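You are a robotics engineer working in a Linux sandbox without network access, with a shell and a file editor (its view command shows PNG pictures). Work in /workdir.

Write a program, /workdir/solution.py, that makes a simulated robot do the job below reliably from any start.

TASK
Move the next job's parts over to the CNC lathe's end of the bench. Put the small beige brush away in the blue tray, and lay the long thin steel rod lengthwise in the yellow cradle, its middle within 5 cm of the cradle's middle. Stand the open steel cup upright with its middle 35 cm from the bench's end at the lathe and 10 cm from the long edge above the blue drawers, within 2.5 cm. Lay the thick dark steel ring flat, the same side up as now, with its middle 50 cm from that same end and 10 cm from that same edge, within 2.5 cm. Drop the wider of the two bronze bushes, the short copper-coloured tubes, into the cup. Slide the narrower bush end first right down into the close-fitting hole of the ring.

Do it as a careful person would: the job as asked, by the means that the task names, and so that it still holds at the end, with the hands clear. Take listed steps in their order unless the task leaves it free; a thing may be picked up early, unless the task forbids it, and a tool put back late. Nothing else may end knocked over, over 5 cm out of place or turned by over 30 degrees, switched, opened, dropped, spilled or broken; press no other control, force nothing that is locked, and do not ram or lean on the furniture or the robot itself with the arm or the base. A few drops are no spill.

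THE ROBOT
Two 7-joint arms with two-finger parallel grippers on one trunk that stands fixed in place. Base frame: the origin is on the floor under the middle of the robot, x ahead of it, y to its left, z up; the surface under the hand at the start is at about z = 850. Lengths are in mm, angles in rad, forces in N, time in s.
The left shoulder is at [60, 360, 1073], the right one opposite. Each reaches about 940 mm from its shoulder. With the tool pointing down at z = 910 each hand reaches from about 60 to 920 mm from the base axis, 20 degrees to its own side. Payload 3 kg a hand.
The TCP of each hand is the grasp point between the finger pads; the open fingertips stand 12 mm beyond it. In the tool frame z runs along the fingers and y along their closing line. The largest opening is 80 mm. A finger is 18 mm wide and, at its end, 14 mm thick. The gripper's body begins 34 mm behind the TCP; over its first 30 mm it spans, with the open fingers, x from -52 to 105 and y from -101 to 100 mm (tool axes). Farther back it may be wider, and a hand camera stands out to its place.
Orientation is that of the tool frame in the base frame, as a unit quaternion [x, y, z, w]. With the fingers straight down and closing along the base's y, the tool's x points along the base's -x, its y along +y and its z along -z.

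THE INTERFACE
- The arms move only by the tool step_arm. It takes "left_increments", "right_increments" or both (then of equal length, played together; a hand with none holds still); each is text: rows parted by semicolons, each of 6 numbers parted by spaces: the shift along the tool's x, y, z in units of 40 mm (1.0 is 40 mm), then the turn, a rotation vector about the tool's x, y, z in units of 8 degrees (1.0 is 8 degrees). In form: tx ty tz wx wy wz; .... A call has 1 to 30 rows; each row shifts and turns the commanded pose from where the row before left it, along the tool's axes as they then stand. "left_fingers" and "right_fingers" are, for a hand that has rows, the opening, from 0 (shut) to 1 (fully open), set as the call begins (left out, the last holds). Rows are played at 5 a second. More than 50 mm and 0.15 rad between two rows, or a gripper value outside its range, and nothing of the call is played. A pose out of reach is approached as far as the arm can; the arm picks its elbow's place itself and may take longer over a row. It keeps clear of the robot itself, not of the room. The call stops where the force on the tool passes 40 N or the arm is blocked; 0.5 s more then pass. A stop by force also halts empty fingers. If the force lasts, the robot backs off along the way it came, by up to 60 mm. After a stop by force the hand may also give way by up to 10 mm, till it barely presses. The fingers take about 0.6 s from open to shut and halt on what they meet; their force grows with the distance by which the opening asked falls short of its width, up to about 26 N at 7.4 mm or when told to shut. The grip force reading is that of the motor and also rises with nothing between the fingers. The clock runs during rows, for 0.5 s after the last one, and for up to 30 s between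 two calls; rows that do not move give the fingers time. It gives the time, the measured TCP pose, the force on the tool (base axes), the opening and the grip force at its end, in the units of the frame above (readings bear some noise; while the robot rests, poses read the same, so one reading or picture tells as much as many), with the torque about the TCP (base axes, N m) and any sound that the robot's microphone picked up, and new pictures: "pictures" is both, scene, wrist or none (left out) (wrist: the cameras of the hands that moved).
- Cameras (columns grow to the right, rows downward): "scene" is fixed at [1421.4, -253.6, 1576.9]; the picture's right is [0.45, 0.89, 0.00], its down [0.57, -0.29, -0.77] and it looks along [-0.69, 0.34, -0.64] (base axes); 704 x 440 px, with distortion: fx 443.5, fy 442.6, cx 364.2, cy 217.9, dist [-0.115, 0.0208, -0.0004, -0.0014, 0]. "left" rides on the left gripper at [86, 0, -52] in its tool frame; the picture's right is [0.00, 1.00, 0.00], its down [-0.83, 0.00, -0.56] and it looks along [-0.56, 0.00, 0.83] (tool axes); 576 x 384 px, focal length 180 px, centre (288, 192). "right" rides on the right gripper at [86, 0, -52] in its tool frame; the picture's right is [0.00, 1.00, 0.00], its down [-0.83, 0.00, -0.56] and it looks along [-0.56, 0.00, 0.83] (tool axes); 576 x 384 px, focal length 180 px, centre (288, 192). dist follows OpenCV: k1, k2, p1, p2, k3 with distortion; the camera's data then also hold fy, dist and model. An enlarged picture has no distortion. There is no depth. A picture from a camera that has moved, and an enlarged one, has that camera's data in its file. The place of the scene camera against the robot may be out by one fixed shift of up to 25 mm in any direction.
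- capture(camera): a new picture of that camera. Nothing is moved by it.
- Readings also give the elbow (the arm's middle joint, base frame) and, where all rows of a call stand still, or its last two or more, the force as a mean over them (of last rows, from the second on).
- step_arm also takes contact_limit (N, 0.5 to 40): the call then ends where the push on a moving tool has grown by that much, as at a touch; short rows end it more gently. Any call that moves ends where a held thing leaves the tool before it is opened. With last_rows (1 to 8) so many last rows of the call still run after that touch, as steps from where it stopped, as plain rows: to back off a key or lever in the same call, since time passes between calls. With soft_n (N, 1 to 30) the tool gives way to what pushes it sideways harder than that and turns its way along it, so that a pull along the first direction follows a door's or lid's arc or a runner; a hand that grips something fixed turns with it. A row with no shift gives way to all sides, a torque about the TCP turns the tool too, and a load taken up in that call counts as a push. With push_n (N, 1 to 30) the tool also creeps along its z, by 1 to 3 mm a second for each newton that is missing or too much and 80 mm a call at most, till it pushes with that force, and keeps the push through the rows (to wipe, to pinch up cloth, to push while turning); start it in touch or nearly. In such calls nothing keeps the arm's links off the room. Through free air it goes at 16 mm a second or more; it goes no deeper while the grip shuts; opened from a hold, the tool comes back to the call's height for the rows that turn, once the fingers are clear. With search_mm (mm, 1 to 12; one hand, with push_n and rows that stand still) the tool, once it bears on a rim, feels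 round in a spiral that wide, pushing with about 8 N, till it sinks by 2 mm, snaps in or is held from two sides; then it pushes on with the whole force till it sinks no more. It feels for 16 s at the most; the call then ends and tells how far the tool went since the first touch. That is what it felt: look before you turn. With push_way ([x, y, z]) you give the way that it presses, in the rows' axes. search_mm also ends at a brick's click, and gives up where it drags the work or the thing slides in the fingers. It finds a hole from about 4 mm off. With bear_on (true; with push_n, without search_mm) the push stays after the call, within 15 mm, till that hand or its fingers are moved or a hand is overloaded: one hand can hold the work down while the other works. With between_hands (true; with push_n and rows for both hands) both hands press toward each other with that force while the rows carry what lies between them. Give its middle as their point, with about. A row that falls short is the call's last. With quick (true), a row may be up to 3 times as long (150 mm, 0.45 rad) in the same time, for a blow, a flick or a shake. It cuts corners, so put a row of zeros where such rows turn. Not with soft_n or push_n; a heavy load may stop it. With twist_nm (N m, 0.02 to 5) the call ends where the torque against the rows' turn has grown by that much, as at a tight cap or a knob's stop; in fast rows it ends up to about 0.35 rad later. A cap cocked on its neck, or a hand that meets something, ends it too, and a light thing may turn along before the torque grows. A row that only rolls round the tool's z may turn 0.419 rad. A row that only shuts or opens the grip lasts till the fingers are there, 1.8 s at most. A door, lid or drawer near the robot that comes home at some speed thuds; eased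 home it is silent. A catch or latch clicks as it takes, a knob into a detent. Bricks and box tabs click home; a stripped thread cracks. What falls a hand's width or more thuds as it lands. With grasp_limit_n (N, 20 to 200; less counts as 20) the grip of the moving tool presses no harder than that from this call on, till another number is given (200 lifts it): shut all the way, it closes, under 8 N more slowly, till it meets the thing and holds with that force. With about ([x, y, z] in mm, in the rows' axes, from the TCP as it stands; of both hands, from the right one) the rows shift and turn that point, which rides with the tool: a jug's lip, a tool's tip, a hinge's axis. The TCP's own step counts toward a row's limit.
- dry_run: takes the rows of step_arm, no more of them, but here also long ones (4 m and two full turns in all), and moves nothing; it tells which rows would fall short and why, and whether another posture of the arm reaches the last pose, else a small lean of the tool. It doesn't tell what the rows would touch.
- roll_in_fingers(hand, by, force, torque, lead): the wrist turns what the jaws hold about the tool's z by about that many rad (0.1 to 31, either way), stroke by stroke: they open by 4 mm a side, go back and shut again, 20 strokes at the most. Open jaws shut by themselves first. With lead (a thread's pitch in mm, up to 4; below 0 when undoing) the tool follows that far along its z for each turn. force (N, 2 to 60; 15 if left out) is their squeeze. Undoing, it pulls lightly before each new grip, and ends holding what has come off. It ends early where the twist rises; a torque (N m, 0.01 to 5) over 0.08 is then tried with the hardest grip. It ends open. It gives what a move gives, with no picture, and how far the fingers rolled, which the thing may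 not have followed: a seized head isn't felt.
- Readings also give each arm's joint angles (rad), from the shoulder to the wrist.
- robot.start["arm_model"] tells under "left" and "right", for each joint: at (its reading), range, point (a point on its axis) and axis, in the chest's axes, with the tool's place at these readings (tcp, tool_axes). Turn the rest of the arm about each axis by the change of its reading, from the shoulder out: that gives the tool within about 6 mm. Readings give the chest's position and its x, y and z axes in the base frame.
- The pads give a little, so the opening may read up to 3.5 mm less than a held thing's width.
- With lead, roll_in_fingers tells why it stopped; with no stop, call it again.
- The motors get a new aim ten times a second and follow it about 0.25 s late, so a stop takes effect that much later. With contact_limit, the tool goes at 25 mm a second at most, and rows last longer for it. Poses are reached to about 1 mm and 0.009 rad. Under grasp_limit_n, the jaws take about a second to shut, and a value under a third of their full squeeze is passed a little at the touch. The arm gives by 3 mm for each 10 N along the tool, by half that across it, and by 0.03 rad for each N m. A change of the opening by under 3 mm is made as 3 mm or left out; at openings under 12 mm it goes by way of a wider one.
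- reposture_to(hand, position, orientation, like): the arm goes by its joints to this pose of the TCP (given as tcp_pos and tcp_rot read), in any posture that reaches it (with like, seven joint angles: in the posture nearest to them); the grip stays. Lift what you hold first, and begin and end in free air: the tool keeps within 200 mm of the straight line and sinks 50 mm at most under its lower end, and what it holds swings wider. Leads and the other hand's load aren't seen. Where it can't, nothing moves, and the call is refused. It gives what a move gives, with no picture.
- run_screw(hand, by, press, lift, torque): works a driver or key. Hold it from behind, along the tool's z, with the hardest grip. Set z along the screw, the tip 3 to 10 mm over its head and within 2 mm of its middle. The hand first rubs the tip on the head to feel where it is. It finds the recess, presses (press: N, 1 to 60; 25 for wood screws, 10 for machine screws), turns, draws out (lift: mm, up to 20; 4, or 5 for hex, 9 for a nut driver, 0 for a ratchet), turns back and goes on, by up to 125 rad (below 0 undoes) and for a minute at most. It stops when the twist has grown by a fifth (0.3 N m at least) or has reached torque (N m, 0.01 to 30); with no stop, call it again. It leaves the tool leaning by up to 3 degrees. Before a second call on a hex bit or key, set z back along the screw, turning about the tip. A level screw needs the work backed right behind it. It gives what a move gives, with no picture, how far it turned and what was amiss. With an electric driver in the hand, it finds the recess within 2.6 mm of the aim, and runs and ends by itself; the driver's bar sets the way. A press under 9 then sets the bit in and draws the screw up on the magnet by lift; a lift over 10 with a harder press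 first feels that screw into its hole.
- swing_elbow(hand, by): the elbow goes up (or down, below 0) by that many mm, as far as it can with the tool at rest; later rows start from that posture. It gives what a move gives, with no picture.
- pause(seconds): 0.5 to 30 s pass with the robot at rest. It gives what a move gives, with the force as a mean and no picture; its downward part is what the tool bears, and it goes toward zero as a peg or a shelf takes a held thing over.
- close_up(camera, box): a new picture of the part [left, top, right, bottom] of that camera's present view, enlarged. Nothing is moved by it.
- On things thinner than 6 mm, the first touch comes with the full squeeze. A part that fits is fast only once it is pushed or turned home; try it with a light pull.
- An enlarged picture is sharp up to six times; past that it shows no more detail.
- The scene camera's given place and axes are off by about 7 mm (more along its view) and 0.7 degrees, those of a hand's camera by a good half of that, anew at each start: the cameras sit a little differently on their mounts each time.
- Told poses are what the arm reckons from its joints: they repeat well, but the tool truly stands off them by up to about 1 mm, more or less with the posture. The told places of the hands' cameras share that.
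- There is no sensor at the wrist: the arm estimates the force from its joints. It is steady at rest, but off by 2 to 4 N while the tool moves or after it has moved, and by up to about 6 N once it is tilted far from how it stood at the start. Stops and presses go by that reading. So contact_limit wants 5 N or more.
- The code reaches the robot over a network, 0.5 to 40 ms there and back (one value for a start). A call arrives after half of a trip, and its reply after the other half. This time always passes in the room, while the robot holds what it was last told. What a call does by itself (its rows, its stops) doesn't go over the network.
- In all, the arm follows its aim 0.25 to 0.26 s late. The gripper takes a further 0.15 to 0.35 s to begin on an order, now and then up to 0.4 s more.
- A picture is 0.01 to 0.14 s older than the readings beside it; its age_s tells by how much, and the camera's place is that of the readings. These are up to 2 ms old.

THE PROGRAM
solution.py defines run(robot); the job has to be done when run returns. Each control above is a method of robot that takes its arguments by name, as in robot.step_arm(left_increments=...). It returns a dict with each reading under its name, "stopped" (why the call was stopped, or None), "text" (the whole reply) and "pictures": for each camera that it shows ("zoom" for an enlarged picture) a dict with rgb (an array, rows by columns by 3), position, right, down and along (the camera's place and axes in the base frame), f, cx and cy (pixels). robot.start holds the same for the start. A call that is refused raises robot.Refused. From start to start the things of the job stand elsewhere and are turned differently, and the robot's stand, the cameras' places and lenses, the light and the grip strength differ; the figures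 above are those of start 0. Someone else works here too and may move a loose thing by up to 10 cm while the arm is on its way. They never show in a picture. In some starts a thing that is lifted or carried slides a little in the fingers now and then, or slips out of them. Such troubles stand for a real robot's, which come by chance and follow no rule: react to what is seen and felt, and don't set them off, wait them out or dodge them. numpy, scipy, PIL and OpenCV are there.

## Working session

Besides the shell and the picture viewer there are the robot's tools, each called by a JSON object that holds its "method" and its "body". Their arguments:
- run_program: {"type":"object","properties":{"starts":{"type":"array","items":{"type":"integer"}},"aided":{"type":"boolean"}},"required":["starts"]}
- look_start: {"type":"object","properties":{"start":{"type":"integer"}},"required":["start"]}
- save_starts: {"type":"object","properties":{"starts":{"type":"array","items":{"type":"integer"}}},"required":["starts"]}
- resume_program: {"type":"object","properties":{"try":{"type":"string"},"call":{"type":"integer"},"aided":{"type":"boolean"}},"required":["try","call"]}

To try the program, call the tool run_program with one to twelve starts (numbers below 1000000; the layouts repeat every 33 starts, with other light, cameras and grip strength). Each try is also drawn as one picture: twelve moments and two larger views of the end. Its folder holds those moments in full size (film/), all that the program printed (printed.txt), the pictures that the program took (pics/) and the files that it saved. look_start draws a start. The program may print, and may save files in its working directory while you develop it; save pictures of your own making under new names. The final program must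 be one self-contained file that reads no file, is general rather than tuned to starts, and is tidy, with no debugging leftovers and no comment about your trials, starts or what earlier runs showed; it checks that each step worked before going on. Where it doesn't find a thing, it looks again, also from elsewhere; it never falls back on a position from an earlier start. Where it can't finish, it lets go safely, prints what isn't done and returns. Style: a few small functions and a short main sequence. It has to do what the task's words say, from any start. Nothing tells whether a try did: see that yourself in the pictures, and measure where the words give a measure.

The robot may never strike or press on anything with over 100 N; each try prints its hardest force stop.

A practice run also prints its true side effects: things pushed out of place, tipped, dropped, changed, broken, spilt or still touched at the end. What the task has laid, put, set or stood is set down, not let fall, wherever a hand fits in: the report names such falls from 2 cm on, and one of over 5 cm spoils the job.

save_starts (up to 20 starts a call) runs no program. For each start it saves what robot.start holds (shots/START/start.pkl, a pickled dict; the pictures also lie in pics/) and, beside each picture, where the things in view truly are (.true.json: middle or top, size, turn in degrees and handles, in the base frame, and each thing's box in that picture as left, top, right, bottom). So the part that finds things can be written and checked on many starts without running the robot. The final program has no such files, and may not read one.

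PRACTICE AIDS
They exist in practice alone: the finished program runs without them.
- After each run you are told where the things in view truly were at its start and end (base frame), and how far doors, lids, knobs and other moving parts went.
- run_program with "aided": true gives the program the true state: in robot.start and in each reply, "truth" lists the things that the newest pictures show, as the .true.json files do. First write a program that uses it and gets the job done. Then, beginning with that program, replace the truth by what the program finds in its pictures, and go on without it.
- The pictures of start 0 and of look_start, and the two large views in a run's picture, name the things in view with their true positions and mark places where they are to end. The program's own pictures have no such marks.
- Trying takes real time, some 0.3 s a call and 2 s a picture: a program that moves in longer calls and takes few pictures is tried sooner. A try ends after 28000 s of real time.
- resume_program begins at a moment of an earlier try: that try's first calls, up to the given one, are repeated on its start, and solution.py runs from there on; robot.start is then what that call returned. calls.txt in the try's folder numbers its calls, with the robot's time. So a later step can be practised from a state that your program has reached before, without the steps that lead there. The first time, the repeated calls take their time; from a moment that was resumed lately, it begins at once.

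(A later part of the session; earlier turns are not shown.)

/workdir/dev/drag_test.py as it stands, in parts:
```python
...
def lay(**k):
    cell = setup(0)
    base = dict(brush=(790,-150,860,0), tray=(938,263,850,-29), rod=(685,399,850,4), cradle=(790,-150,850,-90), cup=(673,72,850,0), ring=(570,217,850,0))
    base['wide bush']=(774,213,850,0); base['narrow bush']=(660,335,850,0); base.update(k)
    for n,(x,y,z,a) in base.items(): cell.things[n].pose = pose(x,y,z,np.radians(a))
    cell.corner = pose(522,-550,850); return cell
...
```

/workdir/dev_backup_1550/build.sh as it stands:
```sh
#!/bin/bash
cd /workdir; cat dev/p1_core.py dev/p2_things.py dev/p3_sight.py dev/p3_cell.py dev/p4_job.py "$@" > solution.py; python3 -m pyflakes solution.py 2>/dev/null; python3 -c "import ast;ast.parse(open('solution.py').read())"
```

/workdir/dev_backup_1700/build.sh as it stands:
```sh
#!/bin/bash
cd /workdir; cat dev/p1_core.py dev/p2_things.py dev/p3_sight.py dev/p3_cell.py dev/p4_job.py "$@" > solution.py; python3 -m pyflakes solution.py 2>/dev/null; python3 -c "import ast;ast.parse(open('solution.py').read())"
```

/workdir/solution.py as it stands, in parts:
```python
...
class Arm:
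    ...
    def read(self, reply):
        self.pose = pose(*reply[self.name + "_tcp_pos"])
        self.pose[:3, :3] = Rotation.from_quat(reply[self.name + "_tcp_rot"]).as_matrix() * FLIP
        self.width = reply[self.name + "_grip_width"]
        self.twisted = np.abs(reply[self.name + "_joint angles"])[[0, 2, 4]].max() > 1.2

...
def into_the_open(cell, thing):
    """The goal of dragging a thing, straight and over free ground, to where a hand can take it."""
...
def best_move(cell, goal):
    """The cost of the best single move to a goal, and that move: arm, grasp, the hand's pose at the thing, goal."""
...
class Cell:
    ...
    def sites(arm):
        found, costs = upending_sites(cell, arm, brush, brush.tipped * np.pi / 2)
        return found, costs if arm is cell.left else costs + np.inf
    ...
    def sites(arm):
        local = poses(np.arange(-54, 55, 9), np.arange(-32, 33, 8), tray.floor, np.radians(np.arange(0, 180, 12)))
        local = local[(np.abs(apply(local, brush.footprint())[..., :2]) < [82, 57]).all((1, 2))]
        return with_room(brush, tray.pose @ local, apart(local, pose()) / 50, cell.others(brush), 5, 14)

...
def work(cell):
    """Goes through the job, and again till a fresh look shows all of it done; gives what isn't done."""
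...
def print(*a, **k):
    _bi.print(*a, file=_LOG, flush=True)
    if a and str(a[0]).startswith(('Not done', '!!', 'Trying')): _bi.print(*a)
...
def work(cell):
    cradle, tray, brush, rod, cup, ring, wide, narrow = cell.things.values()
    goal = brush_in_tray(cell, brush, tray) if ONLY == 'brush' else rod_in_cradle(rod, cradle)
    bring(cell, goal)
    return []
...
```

```bash
cd /workdir; dev/build.sh; diff dev/final_candidate2.py solution.py; awk 'length>120' solution.py; wc -l solution.py; export OMP_NUM_THREADS=1 OPENBLAS_NUM_THREADS=1; python3 dev/plan_test.py $(seq 0 19) | cut -c1-230
```

```text
180,181c180,181
< def hand_points(opening):
<     """Points on the underside of a hand with its fingers at this opening."""
---
> def hand_points(opening, shut):
>     """Points on the underside of a hand whose fingers go from one opening to the other."""
183c183
<     finger = np.r_[grid([-9, 0, 9], [half, half + 7, half + 14], -12),
---
>     finger = np.r_[grid([-9, 0, 9], np.linspace(shut / 2, half + 14, 5), -12),
202a203
>     sag: float = 0.0                # how much more over obstacles, as it may sink in the fingers
210c211
<     missed_by: list = field(default_factory=list)   # the arms that have not got it into its hole
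---
>     missed_by: list = field(default_factory=list)   # the arms in which it hung askew or missed its hole
244c245
<         lowest = apply(hand, hand_points(40))[:, 2].min()
---
>         lowest = apply(hand, hand_points(40, 40))[:, 2].min()
251,252c252,260
< def rod_grasps(along, leans=(0,), rolls=(0,)):
<     return [(hand @ pose(yaw=yaw), cost) for hand, cost in grasps(along, 0, 8, leans, rolls) for yaw in (0, np.pi)]
---
> def presses(thing):
>     """Poses of a hand with its fingertips just over the top of a long thing, and their costs.
> 
>     Leaned fingertips bear on their edge, which has to run across the thing lest that roll over."""
>     _, _, half_length, _, _, height = thing.blocks[0]
>     along = np.arange(27.5 - half_length, min(half_length - 25, 50), 20)
>     return [(pose(x, 0, height + 4, yaw) @ pose(lean_x=lean) @ pose(z=12),
>              abs(x) / 20 + lean * (8 + 80 * np.sin(yaw) ** 4))
>             for x, yaw, lean in grid(along, np.arange(12) * np.pi / 6, (0, 0.3, 0.55))]
267c275
<         Thing("brush", [(0, 0, 47.5, 18, 0, 34)], width=36, opening=56, lift=15,
---
>         Thing("brush", [(0, 0, 47.5, 18, 0, 34)], width=36, opening=56, lift=15, sag=30,
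270c278,279
<               grasps=rod_grasps(-28, (0, -14, 14), (0, -7, 7))),
---
>               grasps=[(hand @ pose(yaw=yaw), cost) for hand, cost in grasps(-28, 0, 8, (0, -14, 14), (0, -7, 7))
>                       for yaw in (0, np.pi)]),
347c356
<     room = clearance(apply(hands[able], hand_points(thing.opening)), others, sites[:, 2, 3].min())
---
>     room = clearance(apply(hands[able], hand_points(thing.opening, thing.width)), others, sites[:, 2, 3].min())
384,393d392
< def drag_sites(cell, thing):
<     """Places near by with a straight and clear way to them."""
<     shifts = grid(range(-90, 91, 15), range(-90, 91, 15), 0)
<     sites = pose(*shifts.T) @ thing.pose
<     points = apply(thing.pose, thing.footprint())
<     swept = np.concatenate([points + part * shifts[:, None] for part in (0.25, 0.5, 0.75)], axis=1)
<     good = (clearance(swept, cell.others(thing), BENCH) > 3) & (sites[:, 0, 3] > cell.corner[0, 3] + 80)
<     return sites[good], apart(sites[good], thing.pose) / 50
< 
< 
398,399c397,404
< def stage(cell, goal, spots, costs, **rest):
<     """A goal on the way to another one: those of the spots from which the thing can get on."""
---
> def onward_costs(cell, goal, spots):
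>     """For each spot, the cost of the best move from there to a goal."""
>     moves = [best_moves(arm, goal, *goal.sites(arm), spots, cell.others(goal.thing)) for arm in cell.arms]
>     return np.min([[move[0] for move in moves_of_arm] for moves_of_arm in moves], axis=0)
> 
> 
> def relay(cell, goal):
>     """A goal on the way to another one: places between the arms from which the thing can get on."""
401,404c406,420
<     onward = [[move[0] for move in best_moves(arm, goal, *goal.sites(arm), spots, cell.others(thing))]
<               for arm in cell.arms]
<     costs = costs + np.min(onward, axis=0) + RELAY_COST
<     return Goal(thing, lambda arm: with_room(thing, spots, costs, cell.others(thing), 8, 12), **rest)
---
>     spots, costs = free_sites(cell, thing)
>     costs = costs + onward_costs(cell, goal, spots) + RELAY_COST
>     return Goal(thing, lambda arm: with_room(thing, spots, costs, cell.others(thing), 8, 12))
> 
> 
> def into_the_open(cell, thing):
>     """The goal of dragging a thing, straight and over free ground, to where a hand can take it."""
>     shifts = grid(range(-120, 121, 15), range(-75, 76, 15), 0)
>     swept = np.concatenate([thing.footprint() + part * shifts[:, None] for part in np.linspace(0.2, 1, 5)], axis=1)
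>     swept[(np.abs(swept[..., :2]) <= thing.blocks[0][2:4]).all(-1), 2] = 100       # the ground that it covers now
>     floor = cell.level(thing, thing.pose @ pose(*thing.footprint().T)).max()
>     spots = thing.pose @ pose(*shifts[clearance(apply(thing.pose, swept), cell.others(thing), floor) > 3].T)
>     spots = spots[spots[:, 0, 3] > cell.corner[0, 3] + 70]
>     costs = apart(spots, thing.pose) / 50 + onward_costs(cell, aside(cell, thing), spots)
>     return Goal(thing, lambda arm: (spots, costs), deliver=drag, grasps=presses(thing))
421,422c437,438
<         relay_cost, relay = best_move(cell, stage(cell, goal, *free_sites(cell, goal.thing)))
<         return relay if relay_cost < cost else move
---
>         relay_cost, relay_move = best_move(cell, relay(cell, goal))
>         return relay_move if relay_cost < cost else move
427c443
<     """The next move of a loose thing that is in the way of a goal, or one that drags the rod into the open."""
---
>     """The next move of a loose thing that is in the way of a goal, or one that drags a long thing into the open."""
437,442c453,455
<     if thing.name == "rod" and not plan(cell, aside(cell, thing)):
<         _, move = best_move(cell, stage(cell, aside(cell, thing), *drag_sites(cell, thing), deliver=drag,
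<                                         grasps=rod_grasps(range(-135, 50, 15))))
<         if move:
<             return move
<     raise Trouble(f"no hand can bring the {thing.name} to its place")
---
>     if thing.turns <= 2 and not plan(cell, aside(cell, thing)):
>         return best_move(cell, into_the_open(cell, thing))[1]
>     return None
975c988,989
<     room = clearance(apply(moved @ hand[None], hand_points(thing.opening)), cell.others(thing), thing.pose[2, 3])[0]
---
>     points = apply(moved @ hand[None], hand_points(thing.opening, thing.width))
>     room = clearance(points, cell.others(thing), thing.pose[2, 3])[0]
1007a1022,1029
> def press_on(arm, thing, hand):
>     """Sets the shut fingertips on a thing's top, and checks by their height that it is there."""
>     arm.move(raised(hand, 35), opening=0, contact_limit=10)
>     if lower(arm, raised(hand, -14)) < 2:
>         thing.blocked.append(hand)
>         raise Trouble(f"the {thing.name} is not felt")
> 
> 
1009c1031
<     """Lifts the rod, and puts it back unless it is seen to hang level."""
---
>     """Lifts the rod, and puts it back for a better grasp unless it is seen to hang level."""
1010a1033
>         rod.missed_by.append(arm)
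1019,1020c1042,1044
<     points = np.r_[apply(np.linalg.inv(grasp), thing.footprint()), hand_points(thing.width)]
<     heights = way[:, 2, 3] + thing.lift + climb(apply(way, points), cell.others(thing))
---
>     points = np.r_[apply(np.linalg.inv(grasp), thing.footprint()), hand_points(thing.width, thing.width)]
>     rise = climb(apply(way, points), cell.others(thing))
>     heights = way[:, 2, 3] + thing.lift + rise + np.minimum(rise, thing.sag)
1053c1077
<     if gap > 20 or not arm.holds():
---
>     if gap > 26 or not arm.holds():
1122,1123c1146,1148
<     arm.move(best_landing(cell, arm, grasp, goal), step=6, contact_limit=12)
<     let_go(arm, goal.thing)
---
>     """Slides a thing along the bench under the fingertips."""
>     way = (best_landing(cell, arm, grasp, goal) @ np.linalg.inv(grasp) - goal.thing.pose)[:2, 3]
>     arm.move(pose(*way) @ arm.pose, step=6, push_n=10, push_way=(-arm.pose[2, :3] * FLIP).tolist())
1187,1188c1212,1213
<         take(arm, thing, hand)
<         if thing.name == "rod" and goal.deliver is not drag:
---
>         (press_on if goal.deliver is drag else take)(arm, thing, hand)
>         if thing.name == "rod" and arm.holds() and thing.missed_by.count(arm) < 3:
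1207,1208c1232,1235
<         move = None if due.reached() and due.thing.settled else plan(cell, due)
<         if due.reached() and not move:
---
>         move = None if due.reached() and due.thing.settled else plan(cell, due) or plan_clearing(cell, due)
>         if move:
>             shift(cell, *move)
>         elif due.reached():
1210c1237,1238
<         shift(cell, *(move or plan_clearing(cell, due)))
---
>         else:
>             raise Trouble(f"no hand can bring the {due.thing.name} to its place")
1222,1223c1250,1254
<     return Goal(brush, lambda arm: upending_sites(cell, arm, brush, brush.tipped * np.pi / 2),
<                 lambda: not brush.tipped, deliver=turn_over, grasps=[(upending()[0], 0)])
---
>     """The goal of righting the brush. It is left to the left arm: the right elbow would swing out toward the lathe."""
>     def sites(arm):
>         found, costs = upending_sites(cell, arm, brush, brush.tipped * np.pi / 2)
>         return found, costs if arm is cell.left else costs + np.inf
>     return Goal(brush, sites, lambda: not brush.tipped, deliver=turn_over, grasps=[(upending()[0], 0)])
1326 solution.py
0 bru r l12 c19/15 r52/159|bru l l29 c41/5 r226/34|rod l l14 c54/18 r133/91|rod r l9 c22/20 r100/39|cup r l0 c39/37 r41/174|rin l l0 c29/21 r61/78|wid l l0 c60/27 r134/134|wid r l0 c23/60 r72/169|nar l l0 c60/29 r179/69 dip 0.0 []
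1 bru r l22 c14/10 r152/23|rod l l0 c60/18 r172/124|rod r l0 c18/25 r51/71|cup r l0 c39/29 r181/241|rin r l0 c25/42 r253/210|wid r l0 c29/60 r43/236|nar r l0 c60/37 r105/205 dip 0.0 [] 2s
2 bru r l0 c24/34 r59/144|bru l l29 c19/17 r233/20|rod l l14 c18/18 r174/130|rod r l0 c23/25 r160/63|cup r l0 c60/37 r247/233|rin l l0 c29/21 r89/91|wid r l0 c56/60 r34/228|nar l l0 c60/27 r264/79 dip 0.0 [] 3s
3 bru r l12 c19/25 r51/119|bru l l29 c22/4 r161/25|rod l l0 c18/23 r76/169|rod r l9 c23/36 r65/40|cup r l0 c53/37 r142/184|rin l l0 c33/21 r49/50|wid l l0 c29/34 r185/115|wid r l0 c25/60 r94/180|nar l l0 c60/29 r234/40 dip 0.0 [] 
4 bru r l0 c24/18 r72/189|bru l l0 c18/12 r193/53|rod l l0 c60/23 r286/297|rod r l0 c23/25 r53/63|cup r l0 c27/37 r187/233|rin l l0 c27/21 r47/91|wid r l0 c28/60 r103/228|nar r l0 c60/37 r92/186 dip 0.0 [] 3s
5 bru r l0 c24/22 r68/113|bru l l22 c27/14 r214/36|rod l l0 c41/23 r121/192|rod r l0 c23/25 r141/71|cup r l0 c53/53 r224/241|rin r l0 c23/42 r84/210|wid l l0 c37/39 r143/130|wid r l0 c23/60 r130/235|nar l l0 c60/27 r198/46 dip 0.0
6 bru l l38 c9/9 r26/77|rod l l0 c60/23 r170/276|rod r l0 c23/25 r91/53|cup r l0 c59/37 r171/222|rin r l0 c21/42 r45/165|wid l l8 c36/60 r167/39|nar l l0 c60/29 r315/110 dip 0.0 [] 2s
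7 bru r l22 c29/14 r104/45|bru l l21 c25/10 r61/41|rod r l0 c13/25 r31/63|cup r l0 c40/37 r182/233|rin l l0 c29/21 r89/91|wid r l8 c28/60 r44/258|nar r l0 c50/37 r100/186 dip 0.0 [] 1s
8 bru r l0 c24/17 r46/68|bru l l29 c19/9 r160/40|rod r l14 c8/20 r40/71|cup r l0 c60/37 r189/233|rin l l0 c38/21 r63/91|wid l l0 c29/29 r182/141|wid r l0 c27/60 r120/228|nar l l0 c60/27 r197/79 dip 0.0 [] 2s
9 bru r l0 c24/28 r59/131|bru l l38 c13/13 r164/15|rod l l0 c60/30 r261/220|rod r l0 c30/25 r172/63|cup r l0 c60/37 r235/233|rin r l0 c44/42 r72/189|wid l l0 c41/29 r151/141|wid r l0 c27/60 r120/228|nar l l0 c60/27 r237/79 dip 0.0
10 bru r l0 c24/23 r55/84|bru l l29 c21/10 r51/40|rod l l0 c60/26 r125/74|rod r l0 c26/40 r41/65|cup r l0 c22/53 r188/241|rin r l0 c25/42 r133/210|wid r l0 c26/60 r34/235|nar r l0 c60/37 r78/205 dip 0.0 [] 2s
11 bru r l0 c24/21 r72/149|bru l l29 c23/12 r199/24|rod l l0 c60/26 r128/106|rod r l0 c26/40 r74/55|cup r l0 c34/28 r77/233|rin l l0 c28/20 r91/76|wid l l0 c29/29 r160/141|wid r l0 c27/60 r120/228|nar r l0 c60/37 r49/186 dip 0.0 [
12 bru r l0 c24/24 r59/144|bru l l12 c25/10 r239/36|rod l l0 c36/26 r127/203|rod r l0 c26/25 r157/63|cup r l0 c42/37 r200/233|rin r l0 c23/42 r57/189|wid l l0 c60/29 r265/141|wid r l0 c27/60 r120/228|nar r l0 c60/37 r98/186 dip 0.
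13 bru r l0 c24/23 r68/44|bru l l29 c29/9 r201/38|rod l l0 c60/30 r239/289|rod r l0 c30/40 r61/65|cup r l0 c27/53 r164/241|rin r l0 c57/42 r238/210|wid r l0 c31/60 r91/236|nar r l0 c60/37 r142/205 dip 0.0 [] 2s
14 bru r l0 c24/24 r68/192|bru l l22 c25/14 r195/38|rod l l0 c60/23 r271/159|rod r l0 c23/25 r230/71|cup r l15 c35/30 r38/262|rin r l0 c30/42 r227/210|wid r l0 c30/60 r97/236|nar r l0 c60/37 r142/205 dip 0.0 [] 2s
15 bru r l0 c24/22 r68/136|bru l l12 c27/11 r157/38|rod l l0 c18/23 r152/141|rod r l0 c23/40 r120/65|cup r l0 c22/53 r181/241|rin r l0 c27/42 r44/211|wid r l0 c29/60 r67/236|nar r l0 c60/37 r41/205 dip 0.0 [] 2s
16 bru r l0 c24/20 r68/129|bru l l38 c21/8 r133/19|rod r l14 c18/20 r56/75|cup r l0 c60/53 r211/241|rin l l0 c30/21 r74/59|wid l l0 c41/39 r104/130|wid r l0 c23/60 r130/235|nar l l0 c60/27 r213/46 dip 0.0 [] 3s
17 bru r l0 c24/19 r46/61|bru l l11 c16/15 r169/41|rod l l0 c60/26 r270/282|rod r l0 c26/25 r76/63|cup r l0 c60/37 r177/233|rin l l0 c26/20 r59/75|wid r l15 c19/60 r32/272|nar l l0 c60/27 r193/79 dip 0.0 [] 2s
18 bru r l12 c19/44 r51/122|bru l l22 c26/19 r212/30|rod l l14 c18/20 r113/166|rod r l9 c29/20 r73/49|cup r l0 c60/37 r159/184|rin l l15 c17/24 r38/98|wid l l0 c29/29 r202/97|wid r l0 c27/60 r77/180|nar l l0 c60/29 r253/40 dip 0.0
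19 bru r l12 c19/14 r64/84|bru l l21 c9/10 r110/35|rod l l0 c60/23 r121/237|rod r l9 c23/20 r49/49|cup r l0 c43/37 r71/184|rin r l0 c59/42 r157/144|wid r l15 c60/60 r34/232|nar l l0 c60/29 r257/40 dip 0.0 [] 2s
```

```bash
cd /workdir; export OMP_NUM_THREADS=1 OPENBLAS_NUM_THREADS=1; cat > /tmp/t.py <<'EOF'
exec(open('dev/drag_test.py').read().split("for k in (dict()")[0])
out=[]
cell = lay(brush=(400,0,850,0)); b = cell.things['brush']
g = into_the_open(cell, b); print(len(g.sites(None)[0]), best_move(cell, g))
cell = lay(brush=(1100,0,850,0)); print(work(cell))
cell = lay(brush=(938,298,854,-29)); b = cell.things['brush']; b.settled=False; out=[]
_s2 = shift
def shift(cell, arm, grasp, hand, goal):
    _s2(cell, arm, grasp, hand, goal)
    if goal.deliver is not drag: goal.thing.settled = True
print(work(cell), out)
EOF
python3 /tmp/t.py; cp solution.py dev/final_candidate3.py; cp -r dev dev_backup_2010; python3 -m pyflakes solution.py; grep -n "print(" solution.py
```

```text
0 (inf, None)
[Trouble('no hand can bring the brush to its place')]
[] ['bru l l31 c7/14 r36/49 DRAG [-15. -26.] g[26.3 -0.  48.2  3.1 -0.6  0. ]', 'bru l l29 c9/9 r35/36', 'rod l l0 c4/23 r208/257', 'rod r l0 c23/25 r132/53', 'cup r l0 c30/37 r56/222', 'rin l l0 c21/21 r277/120', 'wid l l8 c36/60 r106/39', 'nar l l0 c60/29 r206/110 dip 0.0']
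228:    def footprint(self):
376:    room = clearance(apply(sites, thing.footprint()), others, sites[:, 2, 3].min(initial=np.inf))
414:    swept = np.concatenate([thing.footprint() + part * shifts[:, None] for part in np.linspace(0.2, 1, 5)], axis=1)
416:    floor = cell.level(thing, thing.pose @ pose(*thing.footprint().T)).max()
478:    cost = (1 + (climb(apply(sites, thing.footprint()), cell.others(thing)) / (thing.lift / 2)) ** 3
1042:    points = np.r_[apply(np.linalg.inv(grasp), thing.footprint()), hand_points(thing.width, thing.width)]
1163:    costs = apart(sites, brush.pose) / 100 + squeeze(clearance(apply(laid, brush.footprint()), others, BENCH), 8, 45)
1217:        print(f"Trying again, as {trouble}.")
1260:        local = local[(np.abs(apply(local, brush.footprint())[..., :2]) < [82, 57]).all((1, 2))]
1324:        print("Not done:", trouble)
python3.13: No module named pyflakes
```

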